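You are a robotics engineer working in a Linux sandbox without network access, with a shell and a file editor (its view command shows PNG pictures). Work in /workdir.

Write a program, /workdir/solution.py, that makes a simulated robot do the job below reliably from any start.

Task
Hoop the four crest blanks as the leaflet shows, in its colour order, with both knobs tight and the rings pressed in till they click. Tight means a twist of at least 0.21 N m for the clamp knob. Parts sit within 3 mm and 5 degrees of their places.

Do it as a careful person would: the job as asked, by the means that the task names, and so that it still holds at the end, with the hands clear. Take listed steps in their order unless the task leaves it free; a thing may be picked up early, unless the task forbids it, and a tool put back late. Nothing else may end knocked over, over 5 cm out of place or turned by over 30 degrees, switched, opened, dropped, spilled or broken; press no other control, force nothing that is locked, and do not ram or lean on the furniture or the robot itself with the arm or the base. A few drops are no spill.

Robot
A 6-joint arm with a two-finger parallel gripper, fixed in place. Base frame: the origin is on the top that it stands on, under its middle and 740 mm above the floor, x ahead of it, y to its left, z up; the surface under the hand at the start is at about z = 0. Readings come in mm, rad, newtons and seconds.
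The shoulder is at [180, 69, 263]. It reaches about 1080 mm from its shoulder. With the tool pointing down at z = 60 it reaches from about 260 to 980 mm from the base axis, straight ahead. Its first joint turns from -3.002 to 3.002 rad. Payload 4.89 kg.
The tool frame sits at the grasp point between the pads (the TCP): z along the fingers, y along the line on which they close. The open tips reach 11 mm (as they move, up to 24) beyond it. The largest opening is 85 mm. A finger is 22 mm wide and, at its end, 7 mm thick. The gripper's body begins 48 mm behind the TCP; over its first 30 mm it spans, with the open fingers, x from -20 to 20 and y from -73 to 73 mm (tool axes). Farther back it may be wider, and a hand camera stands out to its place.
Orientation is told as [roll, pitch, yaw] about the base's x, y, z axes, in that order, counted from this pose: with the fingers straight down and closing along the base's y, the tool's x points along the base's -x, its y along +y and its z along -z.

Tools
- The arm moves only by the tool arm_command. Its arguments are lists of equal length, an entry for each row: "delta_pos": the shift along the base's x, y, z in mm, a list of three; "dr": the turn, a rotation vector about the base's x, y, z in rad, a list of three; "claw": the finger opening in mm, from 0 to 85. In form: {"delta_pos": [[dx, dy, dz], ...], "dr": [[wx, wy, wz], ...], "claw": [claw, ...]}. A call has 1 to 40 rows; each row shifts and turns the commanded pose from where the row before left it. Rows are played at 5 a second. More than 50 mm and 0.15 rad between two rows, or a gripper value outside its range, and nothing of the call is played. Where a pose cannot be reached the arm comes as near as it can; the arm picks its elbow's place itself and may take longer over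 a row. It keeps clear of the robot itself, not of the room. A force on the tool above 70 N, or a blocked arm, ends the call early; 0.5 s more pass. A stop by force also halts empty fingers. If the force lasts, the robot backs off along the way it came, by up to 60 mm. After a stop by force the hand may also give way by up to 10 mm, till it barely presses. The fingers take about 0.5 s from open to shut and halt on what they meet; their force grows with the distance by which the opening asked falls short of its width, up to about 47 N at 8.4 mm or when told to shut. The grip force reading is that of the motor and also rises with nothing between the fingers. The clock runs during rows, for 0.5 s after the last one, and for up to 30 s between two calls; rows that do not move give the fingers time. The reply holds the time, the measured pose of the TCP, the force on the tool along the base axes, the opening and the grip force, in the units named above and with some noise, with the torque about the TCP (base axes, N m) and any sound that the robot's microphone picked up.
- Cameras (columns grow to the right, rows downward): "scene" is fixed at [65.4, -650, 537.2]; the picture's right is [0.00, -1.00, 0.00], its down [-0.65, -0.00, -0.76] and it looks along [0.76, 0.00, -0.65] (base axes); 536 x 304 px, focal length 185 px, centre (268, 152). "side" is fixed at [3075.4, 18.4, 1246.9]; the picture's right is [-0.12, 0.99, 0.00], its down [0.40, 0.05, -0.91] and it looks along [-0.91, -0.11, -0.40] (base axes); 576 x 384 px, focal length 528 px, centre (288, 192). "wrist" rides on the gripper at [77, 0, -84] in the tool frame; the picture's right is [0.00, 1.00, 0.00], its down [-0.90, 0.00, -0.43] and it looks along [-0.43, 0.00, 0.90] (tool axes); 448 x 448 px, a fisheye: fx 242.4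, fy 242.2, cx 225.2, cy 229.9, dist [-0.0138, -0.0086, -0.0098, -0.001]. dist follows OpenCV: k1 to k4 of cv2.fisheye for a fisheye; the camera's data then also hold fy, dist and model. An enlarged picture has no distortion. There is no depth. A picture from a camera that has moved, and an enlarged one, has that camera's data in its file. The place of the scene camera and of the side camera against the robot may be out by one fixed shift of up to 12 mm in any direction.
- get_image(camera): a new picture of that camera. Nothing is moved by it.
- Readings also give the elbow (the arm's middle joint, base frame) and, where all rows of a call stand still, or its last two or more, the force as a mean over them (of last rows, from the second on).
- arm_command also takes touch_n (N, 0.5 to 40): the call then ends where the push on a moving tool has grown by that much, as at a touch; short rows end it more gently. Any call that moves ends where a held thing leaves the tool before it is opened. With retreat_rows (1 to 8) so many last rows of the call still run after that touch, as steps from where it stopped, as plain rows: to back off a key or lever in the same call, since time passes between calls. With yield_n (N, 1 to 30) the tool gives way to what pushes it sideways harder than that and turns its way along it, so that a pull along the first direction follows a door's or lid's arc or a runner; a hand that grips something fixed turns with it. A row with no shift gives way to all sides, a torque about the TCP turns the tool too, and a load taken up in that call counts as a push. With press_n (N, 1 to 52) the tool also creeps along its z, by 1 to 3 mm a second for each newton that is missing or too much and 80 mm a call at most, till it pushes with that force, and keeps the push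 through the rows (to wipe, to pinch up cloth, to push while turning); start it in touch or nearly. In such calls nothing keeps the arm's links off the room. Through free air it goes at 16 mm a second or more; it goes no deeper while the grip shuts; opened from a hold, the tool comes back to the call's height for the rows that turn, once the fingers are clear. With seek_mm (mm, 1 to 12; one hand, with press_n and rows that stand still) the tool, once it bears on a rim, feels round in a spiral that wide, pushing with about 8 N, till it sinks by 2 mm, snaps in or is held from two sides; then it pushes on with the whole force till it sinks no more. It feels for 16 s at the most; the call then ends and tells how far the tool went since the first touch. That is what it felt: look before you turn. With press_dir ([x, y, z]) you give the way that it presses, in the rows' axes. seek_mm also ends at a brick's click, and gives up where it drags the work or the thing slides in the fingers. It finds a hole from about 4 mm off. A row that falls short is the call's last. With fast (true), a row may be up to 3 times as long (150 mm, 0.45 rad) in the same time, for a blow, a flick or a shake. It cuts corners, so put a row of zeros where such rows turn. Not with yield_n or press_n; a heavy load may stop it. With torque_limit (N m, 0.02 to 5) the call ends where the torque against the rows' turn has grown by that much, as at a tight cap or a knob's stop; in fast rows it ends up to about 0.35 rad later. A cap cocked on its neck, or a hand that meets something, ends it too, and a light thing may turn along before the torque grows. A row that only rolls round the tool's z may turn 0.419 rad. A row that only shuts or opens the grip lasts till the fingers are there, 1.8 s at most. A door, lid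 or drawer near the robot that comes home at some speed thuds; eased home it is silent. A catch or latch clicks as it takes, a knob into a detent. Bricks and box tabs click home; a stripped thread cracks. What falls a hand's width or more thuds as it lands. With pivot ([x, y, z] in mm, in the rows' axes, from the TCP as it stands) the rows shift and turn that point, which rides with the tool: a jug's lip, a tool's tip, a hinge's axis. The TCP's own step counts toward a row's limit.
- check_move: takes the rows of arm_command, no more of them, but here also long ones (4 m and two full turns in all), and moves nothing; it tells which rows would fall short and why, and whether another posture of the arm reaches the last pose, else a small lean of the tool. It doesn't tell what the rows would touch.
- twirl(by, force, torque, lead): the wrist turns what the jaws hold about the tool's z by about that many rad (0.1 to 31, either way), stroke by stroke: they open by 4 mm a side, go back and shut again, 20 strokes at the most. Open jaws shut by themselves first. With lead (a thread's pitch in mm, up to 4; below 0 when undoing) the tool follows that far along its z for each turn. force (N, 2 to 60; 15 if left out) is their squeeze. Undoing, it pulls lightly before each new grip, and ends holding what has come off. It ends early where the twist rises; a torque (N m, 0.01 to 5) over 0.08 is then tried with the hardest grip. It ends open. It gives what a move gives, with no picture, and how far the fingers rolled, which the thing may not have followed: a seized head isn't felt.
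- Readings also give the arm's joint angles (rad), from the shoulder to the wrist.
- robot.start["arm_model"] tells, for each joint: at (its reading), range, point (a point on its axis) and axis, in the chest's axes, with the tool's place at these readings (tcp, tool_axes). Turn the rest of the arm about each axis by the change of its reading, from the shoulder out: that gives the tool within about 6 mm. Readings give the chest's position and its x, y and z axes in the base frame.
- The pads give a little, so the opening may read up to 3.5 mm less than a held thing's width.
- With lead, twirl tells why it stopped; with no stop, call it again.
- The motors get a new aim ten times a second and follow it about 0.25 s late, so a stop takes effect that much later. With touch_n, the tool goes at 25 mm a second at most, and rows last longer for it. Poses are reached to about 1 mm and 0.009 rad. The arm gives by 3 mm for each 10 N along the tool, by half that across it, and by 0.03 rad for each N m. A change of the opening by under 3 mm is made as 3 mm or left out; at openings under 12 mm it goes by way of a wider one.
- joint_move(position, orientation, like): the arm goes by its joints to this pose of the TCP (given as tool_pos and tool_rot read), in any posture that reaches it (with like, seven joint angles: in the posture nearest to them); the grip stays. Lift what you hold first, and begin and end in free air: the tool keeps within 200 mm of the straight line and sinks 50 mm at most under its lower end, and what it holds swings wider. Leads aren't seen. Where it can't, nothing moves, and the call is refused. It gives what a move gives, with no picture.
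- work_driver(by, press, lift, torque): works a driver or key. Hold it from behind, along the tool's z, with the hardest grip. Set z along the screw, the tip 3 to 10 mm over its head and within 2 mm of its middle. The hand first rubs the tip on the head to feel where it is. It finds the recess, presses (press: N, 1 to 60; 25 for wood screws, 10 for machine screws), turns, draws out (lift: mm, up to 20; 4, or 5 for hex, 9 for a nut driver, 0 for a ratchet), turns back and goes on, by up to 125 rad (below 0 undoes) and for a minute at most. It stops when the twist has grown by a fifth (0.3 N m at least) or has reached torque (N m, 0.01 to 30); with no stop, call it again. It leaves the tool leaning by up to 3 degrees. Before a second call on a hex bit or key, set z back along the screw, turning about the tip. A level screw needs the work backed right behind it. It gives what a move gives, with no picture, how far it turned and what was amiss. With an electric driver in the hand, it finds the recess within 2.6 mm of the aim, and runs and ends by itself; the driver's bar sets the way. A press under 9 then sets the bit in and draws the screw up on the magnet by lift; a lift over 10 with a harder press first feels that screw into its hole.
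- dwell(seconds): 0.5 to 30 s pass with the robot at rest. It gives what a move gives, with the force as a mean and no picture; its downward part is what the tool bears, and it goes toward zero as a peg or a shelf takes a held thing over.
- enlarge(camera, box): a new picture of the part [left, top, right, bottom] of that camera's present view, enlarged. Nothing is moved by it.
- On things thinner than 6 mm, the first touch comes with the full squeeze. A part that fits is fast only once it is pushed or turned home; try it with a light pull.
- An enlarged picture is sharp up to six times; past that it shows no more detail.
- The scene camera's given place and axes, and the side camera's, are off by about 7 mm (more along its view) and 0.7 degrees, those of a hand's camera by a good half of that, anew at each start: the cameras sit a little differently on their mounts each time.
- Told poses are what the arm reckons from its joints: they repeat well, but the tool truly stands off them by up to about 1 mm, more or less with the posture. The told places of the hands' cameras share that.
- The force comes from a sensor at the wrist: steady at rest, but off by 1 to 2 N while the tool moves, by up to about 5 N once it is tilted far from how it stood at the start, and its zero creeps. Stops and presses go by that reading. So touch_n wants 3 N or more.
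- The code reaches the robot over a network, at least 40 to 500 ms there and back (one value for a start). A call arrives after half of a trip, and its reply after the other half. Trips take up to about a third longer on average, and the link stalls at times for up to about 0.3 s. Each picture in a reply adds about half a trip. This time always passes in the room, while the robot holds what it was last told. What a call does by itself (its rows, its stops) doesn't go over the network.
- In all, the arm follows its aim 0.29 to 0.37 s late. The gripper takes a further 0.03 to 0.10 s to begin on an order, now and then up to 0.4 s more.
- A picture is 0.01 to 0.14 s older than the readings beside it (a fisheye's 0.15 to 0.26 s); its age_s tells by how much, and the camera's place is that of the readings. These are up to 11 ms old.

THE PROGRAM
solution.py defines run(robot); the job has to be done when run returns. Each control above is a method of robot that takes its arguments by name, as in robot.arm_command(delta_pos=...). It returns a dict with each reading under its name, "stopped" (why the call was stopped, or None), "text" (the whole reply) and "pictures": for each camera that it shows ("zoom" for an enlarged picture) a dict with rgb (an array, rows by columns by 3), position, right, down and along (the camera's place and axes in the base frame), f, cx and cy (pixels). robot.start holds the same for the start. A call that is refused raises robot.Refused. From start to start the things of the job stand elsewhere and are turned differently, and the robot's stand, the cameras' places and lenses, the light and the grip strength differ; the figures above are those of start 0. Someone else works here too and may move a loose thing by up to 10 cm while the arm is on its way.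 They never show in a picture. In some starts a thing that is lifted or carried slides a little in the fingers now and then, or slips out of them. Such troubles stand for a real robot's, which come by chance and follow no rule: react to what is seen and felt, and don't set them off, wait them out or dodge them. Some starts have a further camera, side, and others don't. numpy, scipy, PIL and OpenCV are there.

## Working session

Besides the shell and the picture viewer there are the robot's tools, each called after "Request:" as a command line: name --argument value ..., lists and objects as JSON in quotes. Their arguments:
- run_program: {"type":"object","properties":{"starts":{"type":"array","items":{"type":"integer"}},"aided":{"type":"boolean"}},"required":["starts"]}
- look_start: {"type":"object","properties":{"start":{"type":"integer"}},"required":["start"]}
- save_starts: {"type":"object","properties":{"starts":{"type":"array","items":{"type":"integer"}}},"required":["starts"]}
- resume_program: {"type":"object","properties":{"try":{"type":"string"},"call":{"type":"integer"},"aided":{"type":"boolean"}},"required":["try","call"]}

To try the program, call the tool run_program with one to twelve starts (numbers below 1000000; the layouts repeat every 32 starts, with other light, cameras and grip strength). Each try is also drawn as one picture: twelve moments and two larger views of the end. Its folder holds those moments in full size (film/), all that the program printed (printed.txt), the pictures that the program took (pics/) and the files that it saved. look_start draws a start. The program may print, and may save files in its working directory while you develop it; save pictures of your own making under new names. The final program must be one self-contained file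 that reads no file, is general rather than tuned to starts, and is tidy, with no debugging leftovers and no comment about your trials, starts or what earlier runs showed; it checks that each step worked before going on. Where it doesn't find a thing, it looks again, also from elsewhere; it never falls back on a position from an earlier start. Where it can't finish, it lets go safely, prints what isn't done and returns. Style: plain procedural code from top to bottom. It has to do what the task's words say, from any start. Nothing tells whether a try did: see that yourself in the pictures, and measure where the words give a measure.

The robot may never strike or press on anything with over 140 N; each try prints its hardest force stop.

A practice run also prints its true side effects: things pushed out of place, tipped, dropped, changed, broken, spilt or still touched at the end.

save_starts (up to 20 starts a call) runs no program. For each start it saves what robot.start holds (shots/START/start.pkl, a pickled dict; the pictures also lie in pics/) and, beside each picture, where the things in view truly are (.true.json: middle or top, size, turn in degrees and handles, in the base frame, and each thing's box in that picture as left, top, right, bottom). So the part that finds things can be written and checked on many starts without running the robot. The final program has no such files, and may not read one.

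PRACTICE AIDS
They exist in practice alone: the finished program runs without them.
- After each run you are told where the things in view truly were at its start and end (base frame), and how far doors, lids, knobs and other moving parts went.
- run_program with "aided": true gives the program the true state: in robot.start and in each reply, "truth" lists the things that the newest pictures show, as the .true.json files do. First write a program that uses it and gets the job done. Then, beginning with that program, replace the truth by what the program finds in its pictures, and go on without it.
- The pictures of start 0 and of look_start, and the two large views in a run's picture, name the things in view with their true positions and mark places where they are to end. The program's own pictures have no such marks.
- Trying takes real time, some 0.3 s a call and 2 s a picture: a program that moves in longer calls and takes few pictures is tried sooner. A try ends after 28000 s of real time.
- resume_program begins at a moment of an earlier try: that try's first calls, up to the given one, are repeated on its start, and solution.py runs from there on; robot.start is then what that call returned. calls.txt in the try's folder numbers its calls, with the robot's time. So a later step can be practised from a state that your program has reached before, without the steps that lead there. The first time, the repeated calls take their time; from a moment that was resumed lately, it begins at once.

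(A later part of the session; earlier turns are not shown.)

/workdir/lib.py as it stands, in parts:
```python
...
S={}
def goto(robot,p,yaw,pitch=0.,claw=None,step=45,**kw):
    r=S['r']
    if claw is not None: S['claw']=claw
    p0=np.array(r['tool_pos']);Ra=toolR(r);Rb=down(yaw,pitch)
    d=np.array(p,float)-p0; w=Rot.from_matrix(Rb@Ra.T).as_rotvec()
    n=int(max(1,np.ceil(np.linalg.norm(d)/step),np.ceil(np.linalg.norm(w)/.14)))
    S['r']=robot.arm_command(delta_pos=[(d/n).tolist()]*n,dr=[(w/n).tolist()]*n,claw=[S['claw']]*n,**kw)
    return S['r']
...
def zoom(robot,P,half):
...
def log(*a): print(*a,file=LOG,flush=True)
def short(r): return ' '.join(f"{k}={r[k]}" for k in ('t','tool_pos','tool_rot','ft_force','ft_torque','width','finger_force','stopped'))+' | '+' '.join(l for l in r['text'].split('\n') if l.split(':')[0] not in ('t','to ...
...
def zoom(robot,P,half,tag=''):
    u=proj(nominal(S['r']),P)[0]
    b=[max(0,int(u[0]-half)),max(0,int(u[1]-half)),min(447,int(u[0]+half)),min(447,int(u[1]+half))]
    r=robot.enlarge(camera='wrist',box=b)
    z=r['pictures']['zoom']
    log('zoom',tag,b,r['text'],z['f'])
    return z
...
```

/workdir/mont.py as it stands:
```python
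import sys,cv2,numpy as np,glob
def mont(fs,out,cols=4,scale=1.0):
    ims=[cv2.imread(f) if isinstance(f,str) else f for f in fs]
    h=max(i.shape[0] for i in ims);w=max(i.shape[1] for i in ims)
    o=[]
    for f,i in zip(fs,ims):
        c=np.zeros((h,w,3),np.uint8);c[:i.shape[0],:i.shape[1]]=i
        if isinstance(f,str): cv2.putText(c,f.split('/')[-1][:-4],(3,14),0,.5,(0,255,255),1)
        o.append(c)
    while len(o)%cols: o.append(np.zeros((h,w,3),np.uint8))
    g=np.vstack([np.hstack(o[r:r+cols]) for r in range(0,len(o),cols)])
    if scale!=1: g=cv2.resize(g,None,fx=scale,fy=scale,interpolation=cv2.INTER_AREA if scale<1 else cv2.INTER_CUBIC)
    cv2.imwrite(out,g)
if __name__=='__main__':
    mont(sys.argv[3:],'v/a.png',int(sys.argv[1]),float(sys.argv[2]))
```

```bash
cd /workdir; cat >> lib.py <<'E'
def ext(w): return np.sqrt(57**2-(w/2-5)**2)-32.9
def grip(robot,w):
    S['claw']=w
    S['r']=robot.arm_command(delta_pos=[[0,0,0]]*3,dr=[[0,0,0]]*3,claw=[w]*3); log('grip',w,short(S['r']))
def fine(robot,p,yaw,tol=.35):
    for i in range(4):
        r=goto(robot,p,yaw)
        if np.hypot(*(np.array(r['tool_pos'])-p)[:2])<tol and abs(r['tool_rot'][2]-yaw)<.005: break
    log('fine',i,np.round(p,1),round(yaw,3),short(r))
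def rel(robot,d,n=1,**kw):
    S['r']=robot.arm_command(delta_pos=[(np.array(d)/n).tolist()]*n,dr=[[0,0,0]]*n,claw=[S['claw']]*n,**kw); log('rel',d,kw,short(S['r'])); return S['r']
def hand(robot,half=80): return zoom(robot,np.array(S['r']['tool_pos'])-[0,0,20],half)
E
cat > ex4.py <<'E'
def run(robot):
    S['r']=robot.start;S['claw']=85
    F=np.array([508.73,-179.26]);fy=np.radians(6.55)+np.pi/2
    P=np.array([499.39,-274.98]);py=np.pi/2
    goto(robot,[*F,150],fy,claw=38)
    fine(robot,[*F,30+ext(38)],fy); hand(robot)
    rel(robot,[0,0,19.3+ext(28)-30-ext(38)],3,touch_n=5)
    grip(robot,15); hand(robot)
    rel(robot,[0,0,30],3); S['r']=robot.dwell(seconds=.5); log(short(S['r'])); robot.get_image(camera='wrist')
    goto(robot,[*P,S['r']['tool_pos'][2]],py,step=20)
    fine(robot,[*P,19.3+ext(28)+15],py); robot.get_image(camera='wrist')
    rel(robot,[0,0,-18],9,touch_n=6); robot.get_image(camera='wrist')
    grip(robot,36)
    rel(robot,[0,0,40],2); robot.get_image(camera='wrist')
    K=np.array([570.4,-340.2]);y=0
    goto(robot,[*K,80],y,claw=46)
    fine(robot,[*K,6+ext(32)],y)
    grip(robot,20); hand(robot,50)
    rel(robot,[0,0,40],2)
    T=np.array([499.39+168,-263.04])
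    goto(robot,[*T,S['r']['tool_pos'][2]],y)
    fine(robot,[*T,6+ext(32)+28],y); hand(robot,50)
    rel(robot,[0,0,-12],8,touch_n=4); hand(robot,50)
    S['r']=robot.twirl(by=6,force=20,torque=.3,lead=1.25); log(short(S['r']),S['r']['text']); hand(robot,50)
    print('ok')
E
cat lib.py ex4.py > solution.py; cat > lg.sh <<'E'
d=${1:-$(ls -d runs/* | tail -1)}; sed 's/tool_//g; s/; it has an f, cx and cy of its own//; s/finger_force/ff/;s/stopped=None//;s/ft_force/F/;s/ft_torque/T/;s/the force on the tool changed by as much as was asked/TOUCH/g' $d/log.txt | grep -v ^zoom | cut -c1-${2:-260}
E
```

```text
(no output)
```

Request:
run_program --starts '[11]' --aided true

```text
start 11: the program ran to its end; ended at 63 s after 38 calls; force stops 0; side effects: none; picture: runs/006_start11/film.png
truly, at the start (base frame, mm): crest frame middle [510.0, -179.0, 20.0], turned 7.0 degrees; backing disc middle [183.0, -427.0, 20.0], turned -4.0 degrees; crest blank middle [811.0, -145.0, 21.0], turned 24.0 degrees; backing disc middle [188.0, -352.0, 20.0], turned -4.0 degrees; crest blank middle [871.0, -283.0, 21.0], turned 24.0 degrees; backing disc middle [193.0, -277.0, 20.0], turned -4.0 degrees; crest blank middle [781.0, -77.0, 21.0], turned 24.0 degrees; backing disc middle [198.0, -202.0, 20.0], turned -4.0 degrees; crest blank middle [841.0, -214.0, 21.0], turned 24.0 degrees; clamp knob middle [571.0, -340.0, 11.0], turned 99.0 degrees; clamp knob middle [807.0, -440.0, 11.0], turned -164.0 degrees; hoop ring middle [285.0, -352.0, 7.0], turned -176.0 degrees; hoop ring middle [404.0, -396.0, 7.0], turned -93.0 degrees; hoop ring middle [488.0, -369.0, 7.0], turned 43.0 degrees; hoop ring middle [687.0, -392.0, 7.0], turned -74.0 degrees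; frame rest middle [510.0, -179.0, 6.0], turned 7.0 degrees
truly, at the end (base frame, mm): crest frame middle [499.0, -276.0, 20.0], turned 0.0 degrees; backing disc middle [183.0, -427.0, 20.0], turned -4.0 degrees; crest blank middle [811.0, -145.0, 21.0], turned 24.0 degrees; backing disc middle [188.0, -352.0, 20.0], turned -4.0 degrees; crest blank middle [871.0, -283.0, 21.0], turned 24.0 degrees; backing disc middle [193.0, -277.0, 20.0], turned -4.0 degrees; crest blank middle [781.0, -77.0, 21.0], turned 24.0 degrees; backing disc middle [198.0, -202.0, 20.0], turned -4.0 degrees; crest blank middle [841.0, -214.0, 21.0], turned 24.0 degrees; clamp knob middle [668.0, -263.0, 33.0], turned 120.0 degrees; clamp knob middle [807.0, -440.0, 11.0], turned -164.0 degrees; hoop ring middle [285.0, -352.0, 7.0], turned -176.0 degrees; hoop ring middle [404.0, -396.0, 7.0], turned -93.0 degrees; hoop ring middle [488.0, -369.0, 7.0], turned 43.0 degrees; hoop ring middle [687.0, -392.0, 7.0], turned -74.0 degrees; blank board middle [826.0, -180.0, 10.0], turned 24.0 degrees
ok
```

```bash
cd /workdir; d=$(ls -d runs/* | tail -1); sh lg.sh $d 420;  python3 mont.py 5 .8 $(ls $d/pics/*.png | grep -v 000_)
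```

```text
fine 3 [ 508.7 -179.3   52.4] 1.685 t=7.9 pos=[508.5, -180.0, 52.7] rot=[0.002, -0.004, 1.679] F=[0.4, 0.4, -0.5] T=[-0.03, 0.05, 0.0] width=37.8 ff=0.1  | 
rel [0, 0, np.float64(-9.668970016284064)] {'touch_n': 5} t=9.5 pos=[508.6, -179.7, 43.3] rot=[0.002, -0.004, 1.679] F=[-0.1, -0.1, 0.2] T=[0.03, -0.01, -0.02] width=37.8 ff=0.0  | 
grip 15 t=11.1 pos=[508.6, -179.7, 43.5] rot=[0.002, -0.002, 1.679] F=[0.1, -0.4, 0.2] T=[0.1, 0.0, -0.02] width=28.2 ff=48.5  | mean force: [-0.14, -0.26, 0.87]
rel [0, 0, 30] {} t=12.8 pos=[508.3, -179.5, 72.4] rot=[0.004, -0.004, 1.679] F=[0.1, 0.0, -1.6] T=[0.02, 0.02, -0.02] width=28.2 ff=48.8  | 
t=13.9 pos=[508.2, -179.5, 72.9] rot=[0.002, -0.004, 1.679] F=[-0.2, 0.5, -1.6] T=[-0.05, -0.03, -0.02] width=28.2 ff=48.7  | mean force: [-0.09, 0.37, -1.77]
fine 3 [ 499.4 -275.    57.7] 1.571 t=20.1 pos=[499.3, -275.4, 57.1] rot=[-0.005, -0.002, 1.574] F=[0.1, -0.5, -1.7] T=[0.07, 0.02, -0.02] width=28.2 ff=49.0  | 
rel [0, 0, -18] {'touch_n': 6} t=22.9 pos=[499.2, -275.0, 43.3] rot=[-0.002, 0.0, 1.573] F=[0.5, 0.5, 1.6] T=[0.09, 0.34, -0.12] width=28.2 ff=49.1 stopped=stopped in row 9: TOUCH; the commanded pose now lies on the row's line, as far along as the tool got | stopped in row 9: TOUCH; the commanded pose now lies on the row's line, as far along as the tool got
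grip 36 t=24.7 pos=[499.1, -275.0, 43.2] rot=[-0.002, 0.0, 1.573] F=[-0.2, 0.0, 0.4] T=[-0.01, -0.01, 0.0] width=36.5 ff=0.0  | mean force: [-0.05, 0.42, 0.61]
rel [0, 0, 40] {} t=25.9 pos=[499.1, -274.9, 83.5] rot=[-0.003, 0.0, 1.573] F=[0.0, -0.1, -0.6] T=[0.02, 0.02, 0.0] width=36.5 ff=0.0  | 
fine 0 [ 570.4 -340.2   29. ] 0 t=30.5 pos=[570.6, -340.0, 32.9] rot=[0.0, -0.002, 0.0] F=[-2.8, 1.4, 11.1] T=[0.27, 0.16, 0.03] width=46.7 ff=2.5  | 
grip 20 t=32.1 pos=[571.3, -340.6, 34.5] rot=[-0.007, -0.009, 0.0] F=[-0.8, 1.9, 13.4] T=[0.0, 0.02, 0.01] width=31.4 ff=48.5  | mean force: [-1.51, 2.9, 13.58]
rel [0, 0, 40] {} t=33.5 pos=[570.9, -339.9, 69.3] rot=[-0.005, -0.005, 0.0] F=[-0.1, 0.1, -0.8] T=[0.01, 0.0, -0.02] width=31.4 ff=48.0  | 
fine 3 [ 667.4 -263.    57. ] 0 t=39.9 pos=[667.7, -262.5, 58.2] rot=[-0.002, 0.0, 0.0] F=[-0.3, 6.7, 12.0] T=[0.5, 0.0, -0.03] width=31.4 ff=48.6  | 
rel [0, 0, -12] {'touch_n': 4} t=41.4 pos=[667.7, -262.5, 58.2] rot=[0.0, 0.0, 0.0] F=[0.3, 3.8, 1.3] T=[0.1, 0.01, -0.01] width=31.4 ff=48.9 stopped=stopped in row 3: TOUCH; the commanded pose now lies on the row's line, as far along as the tool got | stopped in row 3: TOUCH; the commanded pose now lies on the row's line, as far along as the tool got
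t=62.3 pos=[668.4, -263.2, 57.0] rot=[0.007, -0.012, -2.856] F=[-0.4, 0.2, -1.4] T=[-0.03, -0.05, 0.0] width=46.7 ff=0.0  | mean force: [-0.59, 0.54, -0.87] fingers rolled: 6.004 strokes: 3 t: 62.3
pos: [668.4, -263.2, 57.0]
rot: [0.007, -0.012, -2.856]
F: [-0.4, 0.2, -1.4]
mean force: [-0.59, 0.54, -0.87]
T: [-0.03, -0.05, 0.0]
width: 46.7
ff: 0.0
joint angles: [-0.606, 0.719, 0.0, 1.66, 2.377, 1.585, 2.25]
elbow: [294.1, -154.1, 583.1]
chest position: [0.1, -0.1, 263.1]
chest axes: [[1.0, 0.0, 0.0], [0.0, 1.0, 0.0], [0.0, 0.0, 1.0]]
fingers rolled: 6.004
strokes: 3
```

View /workdir/v/a.png

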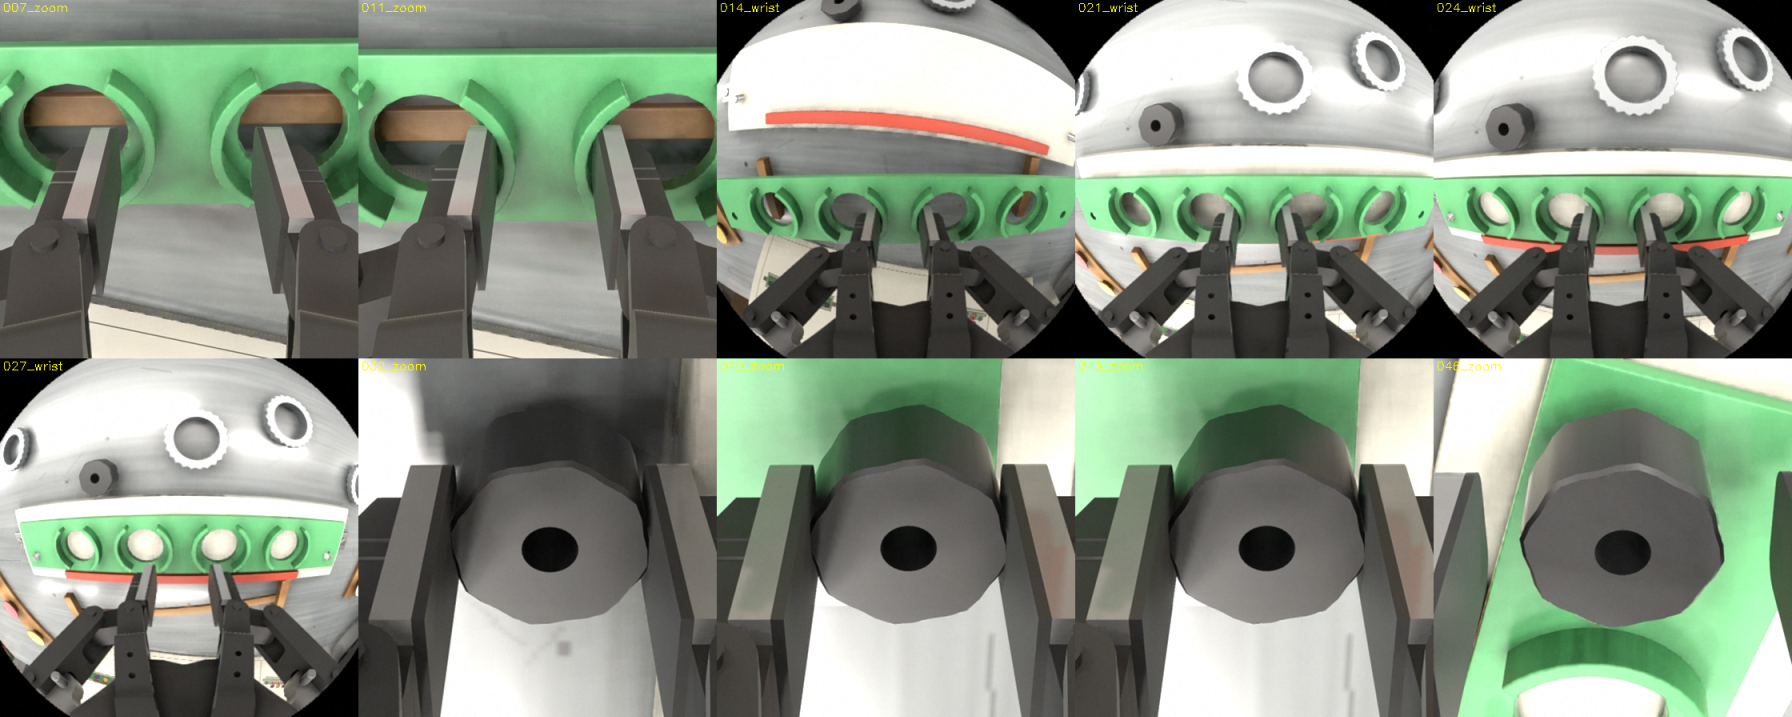

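```bash
cd /workdir; cat > ex5.py <<'E'
def run(robot):
    S['r']=robot.start;S['claw']=46
    for i in range(3):
        S['r']=robot.twirl(by=25,force=20,torque=.3,lead=1.25); log(short(S['r']))
        if S['r']['stopped'] or abs(S['r']['fingers rolled'])<24: break
    log(S['r'].keys())
    grip(robot,20)
    for i in range(3):
        S['r']=robot.arm_command(delta_pos=[[0,0,0]]*4,dr=[[0,0,-.01]]*2+[[0,0,0]]*2,claw=[20]*4); log('twist',short(S['r']))
    grip(robot,46)
    rel(robot,[0,0,50],2)
    r=S['r']; y=r['tool_rot'][2]
    goto(robot,[667,-263,110],0.)
    for name,K,z,th in (('back',[192.0,-277.0],19,2),('blank',[840.4,-213.9],19,3)):
        goto(robot,[*K,100],0,claw=56)
        fine(robot,[*K,z-.8+ext(44)],0)
        grip(robot,41); hand(robot,60)
        rel(robot,[0,0,40],2)
        T=np.array([499.2+34,-275.5])
        goto(robot,[*T,S['r']['tool_pos'][2]],0)
        fine(robot,[*T,28+ext(44)],0); hand(robot,60)
        rel(robot,[0,0,-12],8,touch_n=3); hand(robot,60)
        grip(robot,50); rel(robot,[0,0,40],2); hand(robot,60)
    K=[403.3,-396]
    goto(robot,[*K,100],0,claw=66)
    fine(robot,[*K,7+ext(52)],0)
    grip(robot,44); hand(robot,60)
    rel(robot,[0,0,40],2)
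    goto(robot,[*T,S['r']['tool_pos'][2]],0)
    fine(robot,[*T,29+7+ext(52)],0); hand(robot,60)
    rel(robot,[0,0,-10],8,touch_n=4); hand(robot,60)
    for f in (8,15,22,30,40,50):
        rel(robot,[0,0,0],5,press_n=f)
    hand(robot,60)
    print('ok')
E
cat lib.py ex5.py > solution.py; tail -3 runs/006_start11/calls.txt
```

```text
36 41.6 s enlarge
37 62.3 s twirl
38 62.5 s enlarge
```

Request:
resume_program --try "006_start11" --call 38 --aided true

```text
start 11: the program ran to its end; ended at 205 s after 69 calls; force stops 0; side effects: none; picture: runs/007_start11/film.png
truly, at the start (base frame, mm): crest frame middle [510.0, -179.0, 20.0], turned 7.0 degrees; backing disc middle [183.0, -427.0, 20.0], turned -4.0 degrees; crest blank middle [811.0, -145.0, 21.0], turned 24.0 degrees; backing disc middle [188.0, -352.0, 20.0], turned -4.0 degrees; crest blank middle [871.0, -283.0, 21.0], turned 24.0 degrees; backing disc middle [193.0, -277.0, 20.0], turned -4.0 degrees; crest blank middle [781.0, -77.0, 21.0], turned 24.0 degrees; backing disc middle [198.0, -202.0, 20.0], turned -4.0 degrees; crest blank middle [841.0, -214.0, 21.0], turned 24.0 degrees; clamp knob middle [571.0, -340.0, 11.0], turned 99.0 degrees; clamp knob middle [807.0, -440.0, 11.0], turned -164.0 degrees; hoop ring middle [285.0, -352.0, 7.0], turned -176.0 degrees; hoop ring middle [404.0, -396.0, 7.0], turned -93.0 degrees; hoop ring middle [488.0, -369.0, 7.0], turned 43.0 degrees; hoop ring middle [687.0, -392.0, 7.0], turned -74.0 degrees; frame rest middle [510.0, -179.0, 6.0], turned 7.0 degrees
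truly, at the end (base frame, mm): crest frame middle [499.0, -276.0, 20.0], turned 0.0 degrees; backing disc middle [183.0, -427.0, 20.0], turned -4.0 degrees; crest blank middle [811.0, -145.0, 21.0], turned 24.0 degrees; backing disc middle [188.0, -352.0, 20.0], turned -4.0 degrees; crest blank middle [871.0, -283.0, 21.0], turned 24.0 degrees; backing disc middle [193.0, -277.0, 20.0], turned -4.0 degrees; crest blank middle [781.0, -77.0, 21.0], turned 24.0 degrees; backing disc middle [198.0, -202.0, 20.0], turned -4.0 degrees; crest blank middle [841.0, -214.0, 21.0], turned 24.0 degrees; clamp knob middle [668.0, -263.0, 30.0], turned -82.0 degrees; clamp knob middle [807.0, -440.0, 11.0], turned -164.0 degrees; hoop ring middle [285.0, -352.0, 7.0], turned -176.0 degrees; hoop ring middle [404.0, -396.0, 7.0], turned -93.0 degrees; hoop ring middle [488.0, -369.0, 7.0], turned 43.0 degrees; hoop ring middle [687.0, -392.0, 7.0], turned -74.0 degrees; frame rest middle [510.0, -179.0, 6.0], turned 7.0 degrees
ok
```

```bash
cd /workdir; d=$(ls -d runs/* | tail -1); sh lg.sh $d 330;  python3 mont.py 6 .66 $(ls $d/pics/*zoom.png | tail -12)
```

```text
t=128.2 pos=[667.5, -262.5, 54.1] rot=[0.014, -0.012, 3.077] F=[-0.4, 0.2, -0.4] T=[-0.01, -0.04, 0.0] width=46.7 ff=0.1  | mean force: [-0.13, 0.09, -0.3] fingers rolled: 16.057 strokes: 6
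dict_keys(['stopped', 'text', 't', 'pos', 'rot', 'F', 'mean force', 'T', 'width', 'ff', 'joint angles', 'elbow', 'chest position', 'chest axes', 'fingers rolled', 'strokes', 'truth', 'pictures'])
grip 20 t=129.8 pos=[667.5, -262.4, 54.3] rot=[0.014, -0.012, 3.077] F=[0.1, 1.0, 0.6] T=[-0.02, 0.0, -0.01] width=30.7 ff=48.7  | mean force: [-0.19, 0.61, 0.22]
twist t=131.3 pos=[667.5, -262.4, 54.3] rot=[0.014, -0.012, 3.06] F=[0.0, 0.4, 0.5] T=[-0.05, -0.01, 0.02] width=30.7 ff=48.9  | mean force: [0.09, 0.52, 0.08]
twist t=133.0 pos=[667.5, -262.4, 54.2] rot=[0.014, -0.012, 3.037] F=[0.0, 0.5, -0.2] T=[-0.06, -0.01, 0.02] width=30.7 ff=48.5  | mean force: [-0.11, 0.45, -0.28]
twist t=134.6 pos=[667.5, -262.4, 54.2] rot=[0.014, -0.012, 3.019] F=[0.1, 0.9, 0.0] T=[-0.13, 0.0, 0.03] width=30.7 ff=49.0  | mean force: [-0.18, 0.68, -0.13]
grip 46 t=136.2 pos=[667.5, -262.4, 54.2] rot=[0.014, -0.012, 3.011] F=[-0.5, 0.4, -0.1] T=[-0.05, -0.07, 0.0] width=46.1 ff=0.0  | mean force: [-0.43, 0.48, -0.24]
rel [0, 0, 50] {} t=137.4 pos=[667.2, -262.1, 104.2] rot=[0.014, -0.012, 3.011] F=[0.1, 0.7, -0.4] T=[-0.1, 0.02, -0.01] width=46.1 ff=0.1  | 
fine 3 [ 192.  -277.    39.7] 0 t=144.0 pos=[646.9, -270.2, 103.9] rot=[-0.007, -0.007, 2.578] F=[0.6, 0.1, -0.5] T=[0.0, 0.09, 0.0] width=56.0 ff=0.0  | out of reach, approached as far as the arm can: row 1 (row 1: joint 6 at its end (1 is at the shoulder); short by 20.0 mm and 0.122 rad)
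grip 41 t=145.6 pos=[646.9, -270.2, 103.9] rot=[-0.007, -0.007, 2.578] F=[0.5, 0.3, -0.2] T=[-0.03, 0.08, 0.0] width=40.6 ff=0.2  | mean force: [0.32, 0.28, -0.4]
rel [0, 0, 40] {} t=147.0 pos=[646.3, -270.0, 143.9] rot=[-0.007, -0.005, 2.578] F=[-0.3, -0.1, -1.0] T=[0.01, -0.04, -0.01] width=40.6 ff=0.0  | 
fine 3 [ 533.2 -275.5   49.5] 0 t=152.0 pos=[642.2, -272.6, 142.5] rot=[-0.016, -0.004, 2.569] F=[0.0, 0.2, -0.1] T=[-0.03, -0.01, 0.0] width=40.6 ff=0.0  | out of reach, approached as far as the arm can: row 1 (row 1: joint 6 at its end (1 is at the shoulder); short by 7.0 mm and 0.14 rad)
rel [0, 0, -12] {'touch_n': 3} t=154.6 pos=[642.6, -273.0, 130.4] rot=[-0.016, -0.004, 2.569] F=[0.0, 0.5, -0.3] T=[-0.07, -0.01, -0.01] width=40.6 ff=0.1  | 
grip 50 t=156.5 pos=[642.6, -273.0, 130.3] rot=[-0.016, -0.004, 2.569] F=[0.0, 0.4, -0.2] T=[-0.04, -0.01, -0.01] width=49.9 ff=0.1  | mean force: [-0.09, 0.41, -0.2]
rel [0, 0, 40] {} t=157.7 pos=[642.3, -272.8, 169.8] rot=[-0.016, -0.004, 2.569] F=[-0.3, -0.1, -0.2] T=[0.02, -0.04, -0.01] width=49.9 ff=0.1  | 
fine 3 [ 840.4 -213.9   39.7] 0 t=163.7 pos=[642.2, -275.9, 167.9] rot=[-0.031, -0.004, 2.559] F=[0.0, 0.5, -0.3] T=[-0.06, 0.02, 0.02] width=56.0 ff=0.1  | out of reach, approached as far as the arm can: row 1 (row 1: joint 6 at its end (1 is at the shoulder); short by 13.0 mm and 0.14 rad)
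grip 41 t=165.3 pos=[642.3, -276.1, 168.9] rot=[-0.031, -0.004, 2.559] F=[-0.6, 0.1, 0.3] T=[-0.02, -0.06, 0.0] width=40.6 ff=0.0  | mean force: [-0.27, 0.26, 0.12]
rel [0, 0, 40] {} t=166.7 pos=[642.0, -275.8, 208.7] rot=[-0.031, -0.004, 2.559] F=[0.1, 0.6, -0.7] T=[-0.09, 0.03, -0.03] width=40.6 ff=0.0  | 
fine 3 [ 533.2 -275.5   49.5] 0 t=171.7 pos=[638.2, -278.6, 206.7] rot=[-0.04, 0.0, 2.55] F=[0.3, 0.3, -0.3] T=[-0.02, 0.06, -0.02] width=40.6 ff=0.0  | out of reach, approached as far as the arm can: row 1 (row 1: joint 6 at its end (1 is at the shoulder); short by 9.0 mm and 0.14 rad)
rel [0, 0, -12] {'touch_n': 3} t=174.4 pos=[638.5, -279.2, 194.4] rot=[-0.04, 0.0, 2.55] F=[-0.2, 0.0, 0.0] T=[0.01, -0.03, -0.01] width=40.6 ff=0.0  | 
grip 50 t=176.2 pos=[638.5, -279.2, 194.4] rot=[-0.04, 0.0, 2.55] F=[-0.2, 0.0, -0.1] T=[0.01, -0.04, 0.0] width=49.9 ff=0.0  | mean force: [0.0, 0.08, 0.1]
rel [0, 0, 40] {} t=177.4 pos=[638.5, -279.0, 234.9] rot=[-0.04, 0.0, 2.55] F=[0.9, -0.1, -1.4] T=[0.04, 0.12, -0.01] width=49.9 ff=0.2  | 
fine 3 [ 403.3 -396.    27.1] 0 t=183.3 pos=[626.5, -287.9, 228.5] rot=[-0.056, -0.002, 2.519] F=[0.5, -0.6, -0.4] T=[0.12, 0.09, 0.01] width=65.9 ff=0.0  | out of reach, approached as far as the arm can: row 1 (row 1: joint 6 at its end (1 is at the shoulder); short by 16.0 mm and 0.14 rad)
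grip 44 t=184.9 pos=[626.4, -287.9, 228.5] rot=[-0.064, 0.002, 2.519] F=[0.3, 0.3, -0.6] T=[-0.01, 0.05, -0.01] width=44.2 ff=0.1  | mean force: [0.53, 0.01, -0.36]
rel [0, 0, 40] {} t=186.3 pos=[626.6, -287.6, 268.0] rot=[-0.064, 0.002, 2.519] F=[0.7, -0.1, -0.9] T=[0.01, 0.1, 0.0] width=44.2 ff=0.1  | 
fine 3 [ 533.2 -275.5   56.1] 0 t=191.4 pos=[622.4, -290.6, 265.3] rot=[-0.072, -0.004, 2.501] F=[0.3, -1.0, -0.2] T=[0.16, 0.03, -0.01] width=44.2 ff=0.1  | out of reach, approached as far as the arm can: row 1 (row 1: joint 6 at its end (1 is at the shoulder); short by 12.0 mm and 0.14 rad)
rel [0, 0, -10] {'touch_n': 4} t=194.1 pos=[621.7, -291.2, 256.2] rot=[-0.072, -0.004, 2.501] F=[0.3, -0.5, -0.3] T=[0.08, 0.04, 0.02] width=44.2 ff=0.0  | 
rel [0, 0, 0] {'press_n': 8} t=196.1 pos=[622.4, -290.6, 239.8] rot=[-0.072, -0.004, 2.501] F=[0.6, 0.1, -0.6] T=[0.0, 0.07, 0.01] width=44.2 ff=0.0  | mean force: [0.35, -0.46, -0.18]
rel [0, 0, 0] {'press_n': 15} t=197.9 pos=[623.7, -288.8, 209.5] rot=[-0.072, -0.003, 2.51] F=[-0.1, 0.5, -0.4] T=[-0.06, -0.02, 0.0] width=44.2 ff=0.0  | mean force: [0.3, -0.14, -0.46]
rel [0, 0, 0] {'press_n': 22} t=199.7 pos=[624.2, -288.2, 179.9] rot=[-0.072, -0.005, 2.51] F=[-0.2, 0.2, 0.0] T=[-0.02, -0.04, 0.01] width=44.2 ff=0.0  | mean force: [0.4, 0.03, -0.42]
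rel [0, 0, 0] {'press_n': 30} t=201.5 pos=[624.4, -286.8, 150.1] rot=[-0.072, -0.005, 2.51] F=[0.6, -0.1, -0.5] T=[0.03, 0.07, 0.0] width=44.2 ff=0.0  | mean force: [0.55, -0.03, -0.27]
rel [0, 0, 0] {'press_n': 40} t=203.3 pos=[624.6, -285.5, 119.3] rot=[-0.072, -0.005, 2.51] F=[0.4, 0.2, -0.3] T=[-0.02, 0.04, 0.01] width=44.2 ff=0.0  | mean force: [0.5, -0.2, -0.38]
rel [0, 0, 0] {'press_n': 50} t=205.2 pos=[625.6, -285.3, 89.9] rot=[-0.072, -0.005, 2.51] F=[0.0, -0.1, -0.4] T=[0.04, 0.01, 0.0] width=44.2 ff=0.1  | mean force: [0.48, -0.44, -0.32]
```

View /workdir/v/a.png

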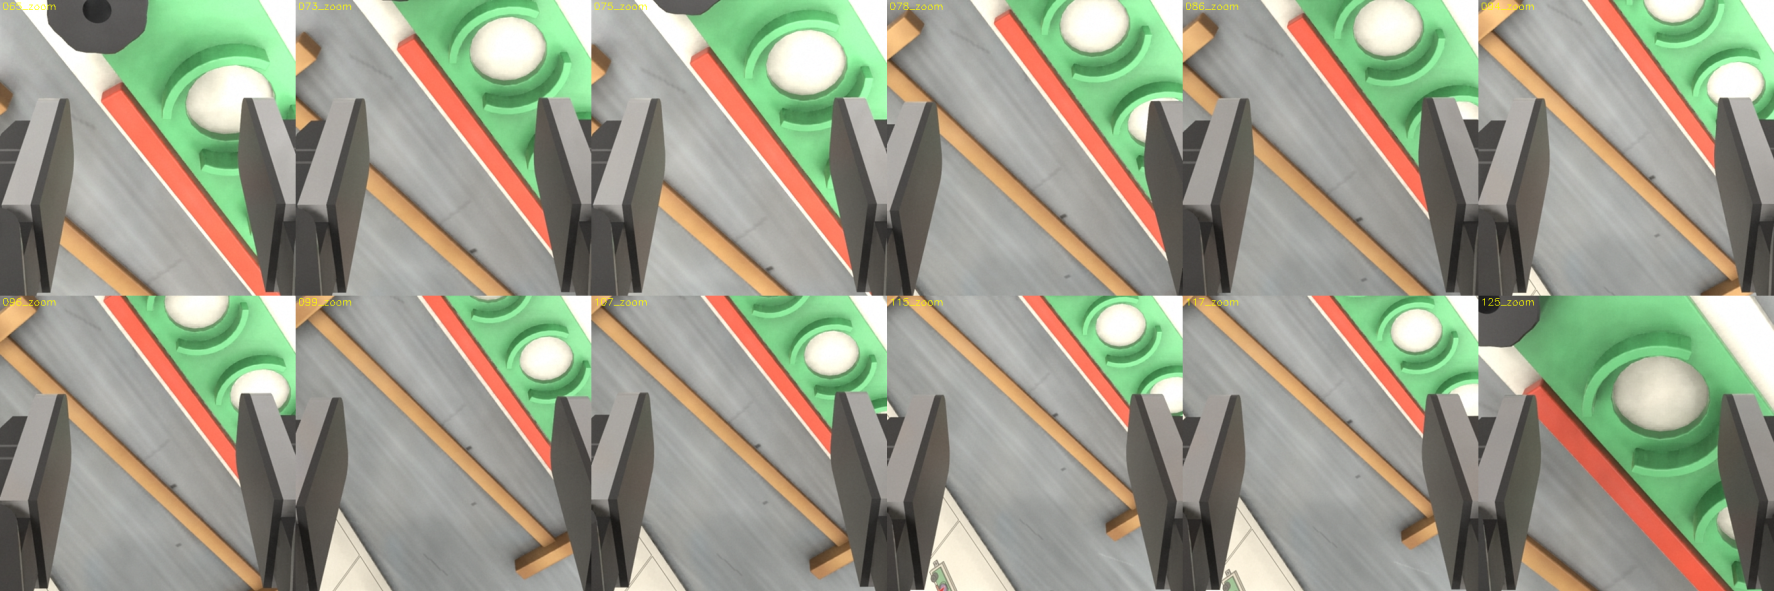

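```bash
cd /workdir; cat >> lib.py <<'E'
def wrap(a): return (a+np.pi)%(2*np.pi)-np.pi
def heading(p): return np.arctan2(p[1],p[0]-60)-np.arcsin(134/np.hypot(p[0]-60,p[1]))
def goto(robot,p,yaw,pitch=0.,claw=None,step=45,**kw):
    r=S['r']
    if claw is not None: S['claw']=claw
    q=r['joint angles'];y0=q[0]-q[6];y0+=wrap(r['tool_rot'][2]-y0)
    y1=heading(p)+wrap(yaw-heading(p))
    p0=np.array(r['tool_pos']);d=np.array(p,float)-p0
    a=np.array([r['tool_rot'][0],r['tool_rot'][1],y0]);b=np.array([0,pitch,y1])
    n=int(max(1,np.ceil(np.linalg.norm(d)/step),np.ceil(np.linalg.norm(b-a)/.14)))
    Rs=Rot.from_euler('xyz',np.linspace(a,b,n+1));w=(Rs[1:]*Rs[:-1].inv()).as_rotvec()
    for i in range(0,n,40):
        m=min(40,n-i)
        S['r']=robot.arm_command(delta_pos=[(d/n).tolist()]*m,dr=w[i:i+m].tolist(),claw=[S['claw']]*m,**kw)
    return S['r']
E
python3 - <<'E'
s=open('/workdir/ex5.py').read()
s=s.replace("    for i in range(3):\n        S['r']=robot.twirl","    for i in range(4):\n        S['r']=robot.twirl").replace("if S['r']['stopped'] or abs(S['r']['fingers rolled'])<24: break","if S['r']['stopped']: break").replace("    log(S['r'].keys())\n","")
open('/workdir/ex5.py','w').write(s)
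E
cat lib.py ex5.py > solution.py
```

```text
(no output)
```

Request:
resume_program --try "006_start11" --call 38 --aided true

```text
start 11: the program ran to its end; ended at 270 s after 68 calls; force stops 0; side effects: cf jig is still touched; cf ring1 is still touched; picture: runs/008_start11/film.png
truly, at the start (base frame, mm): crest frame middle [510.0, -179.0, 20.0], turned 7.0 degrees; backing disc middle [183.0, -427.0, 20.0], turned -4.0 degrees; crest blank middle [811.0, -145.0, 21.0], turned 24.0 degrees; backing disc middle [188.0, -352.0, 20.0], turned -4.0 degrees; crest blank middle [871.0, -283.0, 21.0], turned 24.0 degrees; backing disc middle [193.0, -277.0, 20.0], turned -4.0 degrees; crest blank middle [781.0, -77.0, 21.0], turned 24.0 degrees; backing disc middle [198.0, -202.0, 20.0], turned -4.0 degrees; crest blank middle [841.0, -214.0, 21.0], turned 24.0 degrees; clamp knob middle [571.0, -340.0, 11.0], turned 99.0 degrees; clamp knob middle [807.0, -440.0, 11.0], turned -164.0 degrees; hoop ring middle [285.0, -352.0, 7.0], turned -176.0 degrees; hoop ring middle [404.0, -396.0, 7.0], turned -93.0 degrees; hoop ring middle [488.0, -369.0, 7.0], turned 43.0 degrees; hoop ring middle [687.0, -392.0, 7.0], turned -74.0 degrees; frame rest middle [510.0, -179.0, 6.0], turned 7.0 degrees
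truly, at the end (base frame, mm): crest frame middle [499.0, -276.0, 20.0], turned 0.0 degrees; backing disc middle [183.0, -427.0, 20.0], turned -4.0 degrees; crest blank middle [811.0, -145.0, 21.0], turned 24.0 degrees; backing disc middle [188.0, -352.0, 20.0], turned -4.0 degrees; crest blank middle [871.0, -283.0, 21.0], turned 24.0 degrees; backing disc middle [534.0, -276.0, 18.0], turned -4.0 degrees; crest blank middle [781.0, -77.0, 21.0], turned 24.0 degrees; backing disc middle [198.0, -202.0, 20.0], turned -4.0 degrees; crest blank middle [534.0, -276.0, 21.0], turned 24.0 degrees; clamp knob middle [668.0, -263.0, 28.0], turned 46.0 degrees; clamp knob middle [807.0, -440.0, 11.0], turned -164.0 degrees; hoop ring middle [285.0, -352.0, 7.0], turned -176.0 degrees; hoop ring middle [533.0, -276.0, 30.0], turned -99.0 degrees; hoop ring middle [488.0, -369.0, 7.0], turned 43.0 degrees; hoop ring middle [687.0, -392.0, 7.0], turned -74.0 degrees; frame rest middle [510.0, -179.0, 6.0], turned 7.0 degrees
ok
```

```bash
cd /workdir; d=$(ls -d runs/* | tail -1); sh lg.sh $d 400 | sed 's/| mean force[^]]*]//; s/; the commanded pose.*//' | cut -c1-260;  python3 mont.py 6 .66 $(ls $d/pics/*zoom.png | tail -12)
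```

```text
t=128.2 pos=[667.3, -262.4, 54.1] rot=[0.014, -0.012, 3.077] F=[-0.4, 0.2, -0.4] T=[-0.01, -0.04, 0.0] width=46.7 ff=0.0   fingers rolled: 16.057 strokes: 6
t=187.7 pos=[667.9, -262.3, 51.8] rot=[-0.014, 0.009, 0.053] F=[-0.2, 0.1, -0.6] T=[0.0, -0.02, -0.01] width=46.1 ff=0.0 stopped=the twist at the wrist rose to the torque asked for  fingers rolled: 10.245 strokes: 6 stopped: the twist at the wrist rose to the 
grip 20 t=189.3 pos=[668.0, -262.3, 51.9] rot=[-0.012, 0.009, 0.052] F=[0.4, 0.0, 0.3] T=[0.31, 0.08, -0.01] width=31.4 ff=48.5  
twist t=190.9 pos=[668.0, -262.3, 51.9] rot=[-0.01, 0.009, 0.042] F=[0.4, 0.2, -0.1] T=[-0.24, -0.06, 0.15] width=30.7 ff=48.3  
twist t=192.5 pos=[668.0, -262.3, 51.9] rot=[-0.01, 0.009, 0.023] F=[-0.1, -0.1, -0.7] T=[0.03, -0.13, 0.21] width=30.7 ff=48.5  
twist t=194.1 pos=[668.0, -262.3, 51.9] rot=[-0.012, 0.01, 0.005] F=[0.1, -0.7, -0.3] T=[0.41, -0.01, 0.32] width=30.7 ff=48.3  
grip 46 t=195.7 pos=[668.1, -262.3, 51.8] rot=[-0.012, 0.01, -0.005] F=[-0.5, -0.6, -0.6] T=[0.09, -0.04, 0.0] width=46.1 ff=0.0  
rel [0, 0, 50] {} t=197.0 pos=[667.6, -262.0, 101.5] rot=[-0.012, 0.01, -0.005] F=[0.2, 0.6, -0.3] T=[-0.08, 0.04, -0.01] width=46.1 ff=0.1  | 
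fine 3 [ 192.  -277.    39.7] 0 t=205.2 pos=[192.3, -275.9, 39.7] rot=[-0.002, -0.002, -0.004] F=[0.2, 0.0, -0.1] T=[0.03, 0.03, -0.02] width=56.0 ff=0.2  | 
grip 41 t=207.0 pos=[192.7, -276.8, 39.8] rot=[-0.002, -0.001, 0.004] F=[-0.2, -0.2, 0.0] T=[0.03, -0.02, -0.01] width=44.2 ff=17.7  
rel [0, 0, 40] {} t=208.4 pos=[192.4, -276.3, 80.0] rot=[-0.002, -0.001, 0.004] F=[-0.1, -0.3, -0.8] T=[0.04, 0.01, -0.01] width=44.2 ff=17.9  | 
fine 3 [ 533.2 -275.5   49.5] 0 t=215.1 pos=[532.9, -275.7, 48.8] rot=[-0.004, -0.004, 0.002] F=[0.5, 0.3, 0.2] T=[-0.04, 0.08, -0.01] width=44.2 ff=17.7  | 
rel [0, 0, -12] {'touch_n': 3} t=217.8 pos=[532.8, -275.7, 38.7] rot=[-0.004, -0.004, 0.002] F=[0.3, 0.1, 0.8] T=[0.01, 0.07, 0.01] width=44.2 ff=17.6 stopped=stopped in row 8: TOUCH
grip 50 t=219.8 pos=[532.8, -276.0, 38.8] rot=[-0.005, -0.004, 0.002] F=[1.1, -1.4, 0.4] T=[-0.04, 0.18, 0.0] width=50.6 ff=0.0  
rel [0, 0, 40] {} t=221.0 pos=[532.7, -275.7, 78.9] rot=[-0.004, -0.004, 0.002] F=[0.5, -0.3, -0.2] T=[0.05, 0.08, -0.02] width=50.9 ff=0.0  | 
fine 1 [ 840.4 -213.9   39.7] 0 t=225.8 pos=[840.5, -213.7, 39.1] rot=[0.002, 0.0, 0.003] F=[0.5, 0.6, -0.1] T=[-0.07, 0.07, 0.0] width=57.0 ff=0.1  | 
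grip 41 t=227.4 pos=[840.5, -213.8, 39.3] rot=[0.002, 0.0, 0.003] F=[-0.2, 0.7, 0.4] T=[-0.07, 0.0, 0.0] width=43.5 ff=11.5  
rel [0, 0, 40] {} t=228.9 pos=[840.5, -213.6, 79.5] rot=[0.002, 0.0, 0.003] F=[-0.2, 0.3, -0.1] T=[-0.02, -0.03, -0.02] width=43.5 ff=11.4  | 
fine 3 [ 533.2 -275.5   49.5] 0 t=235.1 pos=[533.1, -275.2, 48.5] rot=[0.005, 0.005, 0.003] F=[0.5, 0.2, 0.3] T=[-0.03, 0.07, 0.0] width=43.5 ff=10.9  | 
rel [0, 0, -12] {'touch_n': 3} t=237.9 pos=[533.3, -275.6, 39.6] rot=[0.003, 0.005, 0.003] F=[-0.2, -0.2, 0.9] T=[0.01, -0.05, 0.0] width=43.5 ff=18.0 stopped=stopped in row 8: TOUCH
grip 50 t=239.5 pos=[533.3, -275.5, 39.6] rot=[0.005, 0.005, 0.003] F=[-0.3, -0.3, -0.3] T=[0.06, -0.05, 0.0] width=49.6 ff=0.1  
rel [0, 0, 40] {} t=240.8 pos=[533.4, -275.9, 79.5] rot=[0.003, 0.005, 0.003] F=[0.2, 0.6, -0.6] T=[-0.07, 0.03, -0.01] width=49.6 ff=0.1  | 
fine 3 [ 403.3 -396.    27.1] 0 t=246.8 pos=[402.4, -395.9, 27.2] rot=[0.005, 0.0, 0.004] F=[-0.1, 0.1, -0.1] T=[0.02, 0.0, 0.01] width=65.6 ff=0.2  | 
grip 44 t=248.4 pos=[402.4, -395.9, 27.3] rot=[0.003, 0.0, 0.004] F=[-0.4, 0.0, -0.6] T=[0.02, -0.03, 0.01] width=52.5 ff=47.8  
rel [0, 0, 40] {} t=249.9 pos=[402.4, -396.0, 67.1] rot=[0.005, 0.0, 0.004] F=[-0.2, 0.0, -0.9] T=[0.01, -0.03, -0.01] width=52.5 ff=48.3  | 
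fine 3 [ 533.2 -275.5   56.1] 0 t=256.6 pos=[532.6, -274.8, 56.3] rot=[-0.003, -0.006, -0.005] F=[0.3, 0.2, -0.3] T=[0.01, 0.05, -0.01] width=52.5 ff=48.4  | 
rel [0, 0, -10] {'touch_n': 4} t=258.9 pos=[532.0, -275.0, 51.1] rot=[-0.003, -0.004, -0.007] F=[0.1, 0.3, 0.5] T=[0.02, 0.13, 0.01] width=52.5 ff=48.0 stopped=stopped in row 7: TOUCH
rel [0, 0, 0] {'press_n': 8} t=260.9 pos=[532.1, -275.1, 50.9] rot=[-0.002, -0.003, -0.005] F=[-1.0, 1.3, 8.3] T=[0.09, 0.22, 0.01] width=52.5 ff=47.8  
rel [0, 0, 0] {'press_n': 15} t=262.7 pos=[532.1, -275.2, 50.8] rot=[-0.002, -0.003, -0.005] F=[-2.8, 2.5, 13.5] T=[0.13, 0.16, 0.01] width=52.5 ff=47.7  
rel [0, 0, 0] {'press_n': 22} t=264.5 pos=[532.0, -274.9, 49.5] rot=[0.0, -0.003, -0.005] F=[-7.1, 6.5, 21.9] T=[0.15, 0.12, 0.01] width=52.5 ff=48.1   heard: snap
rel [0, 0, 0] {'press_n': 30} t=266.3 pos=[532.7, -275.0, 46.9] rot=[-0.002, -0.007, -0.003] F=[-5.5, 4.7, 26.2] T=[0.18, 0.09, 0.08] width=51.8 ff=48.5  
rel [0, 0, 0] {'press_n': 40} t=268.1 pos=[533.8, -275.1, 38.7] rot=[0.0, -0.009, -0.002] F=[-5.8, 7.8, 34.6] T=[0.38, 0.09, 0.13] width=51.5 ff=43.9  
rel [0, 0, 0] {'press_n': 50} t=269.9 pos=[534.1, -274.9, 37.8] rot=[0.004, -0.01, 0.0] F=[-7.1, 8.9, 49.6] T=[0.55, 0.17, 0.15] width=51.8 ff=46.4  
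```

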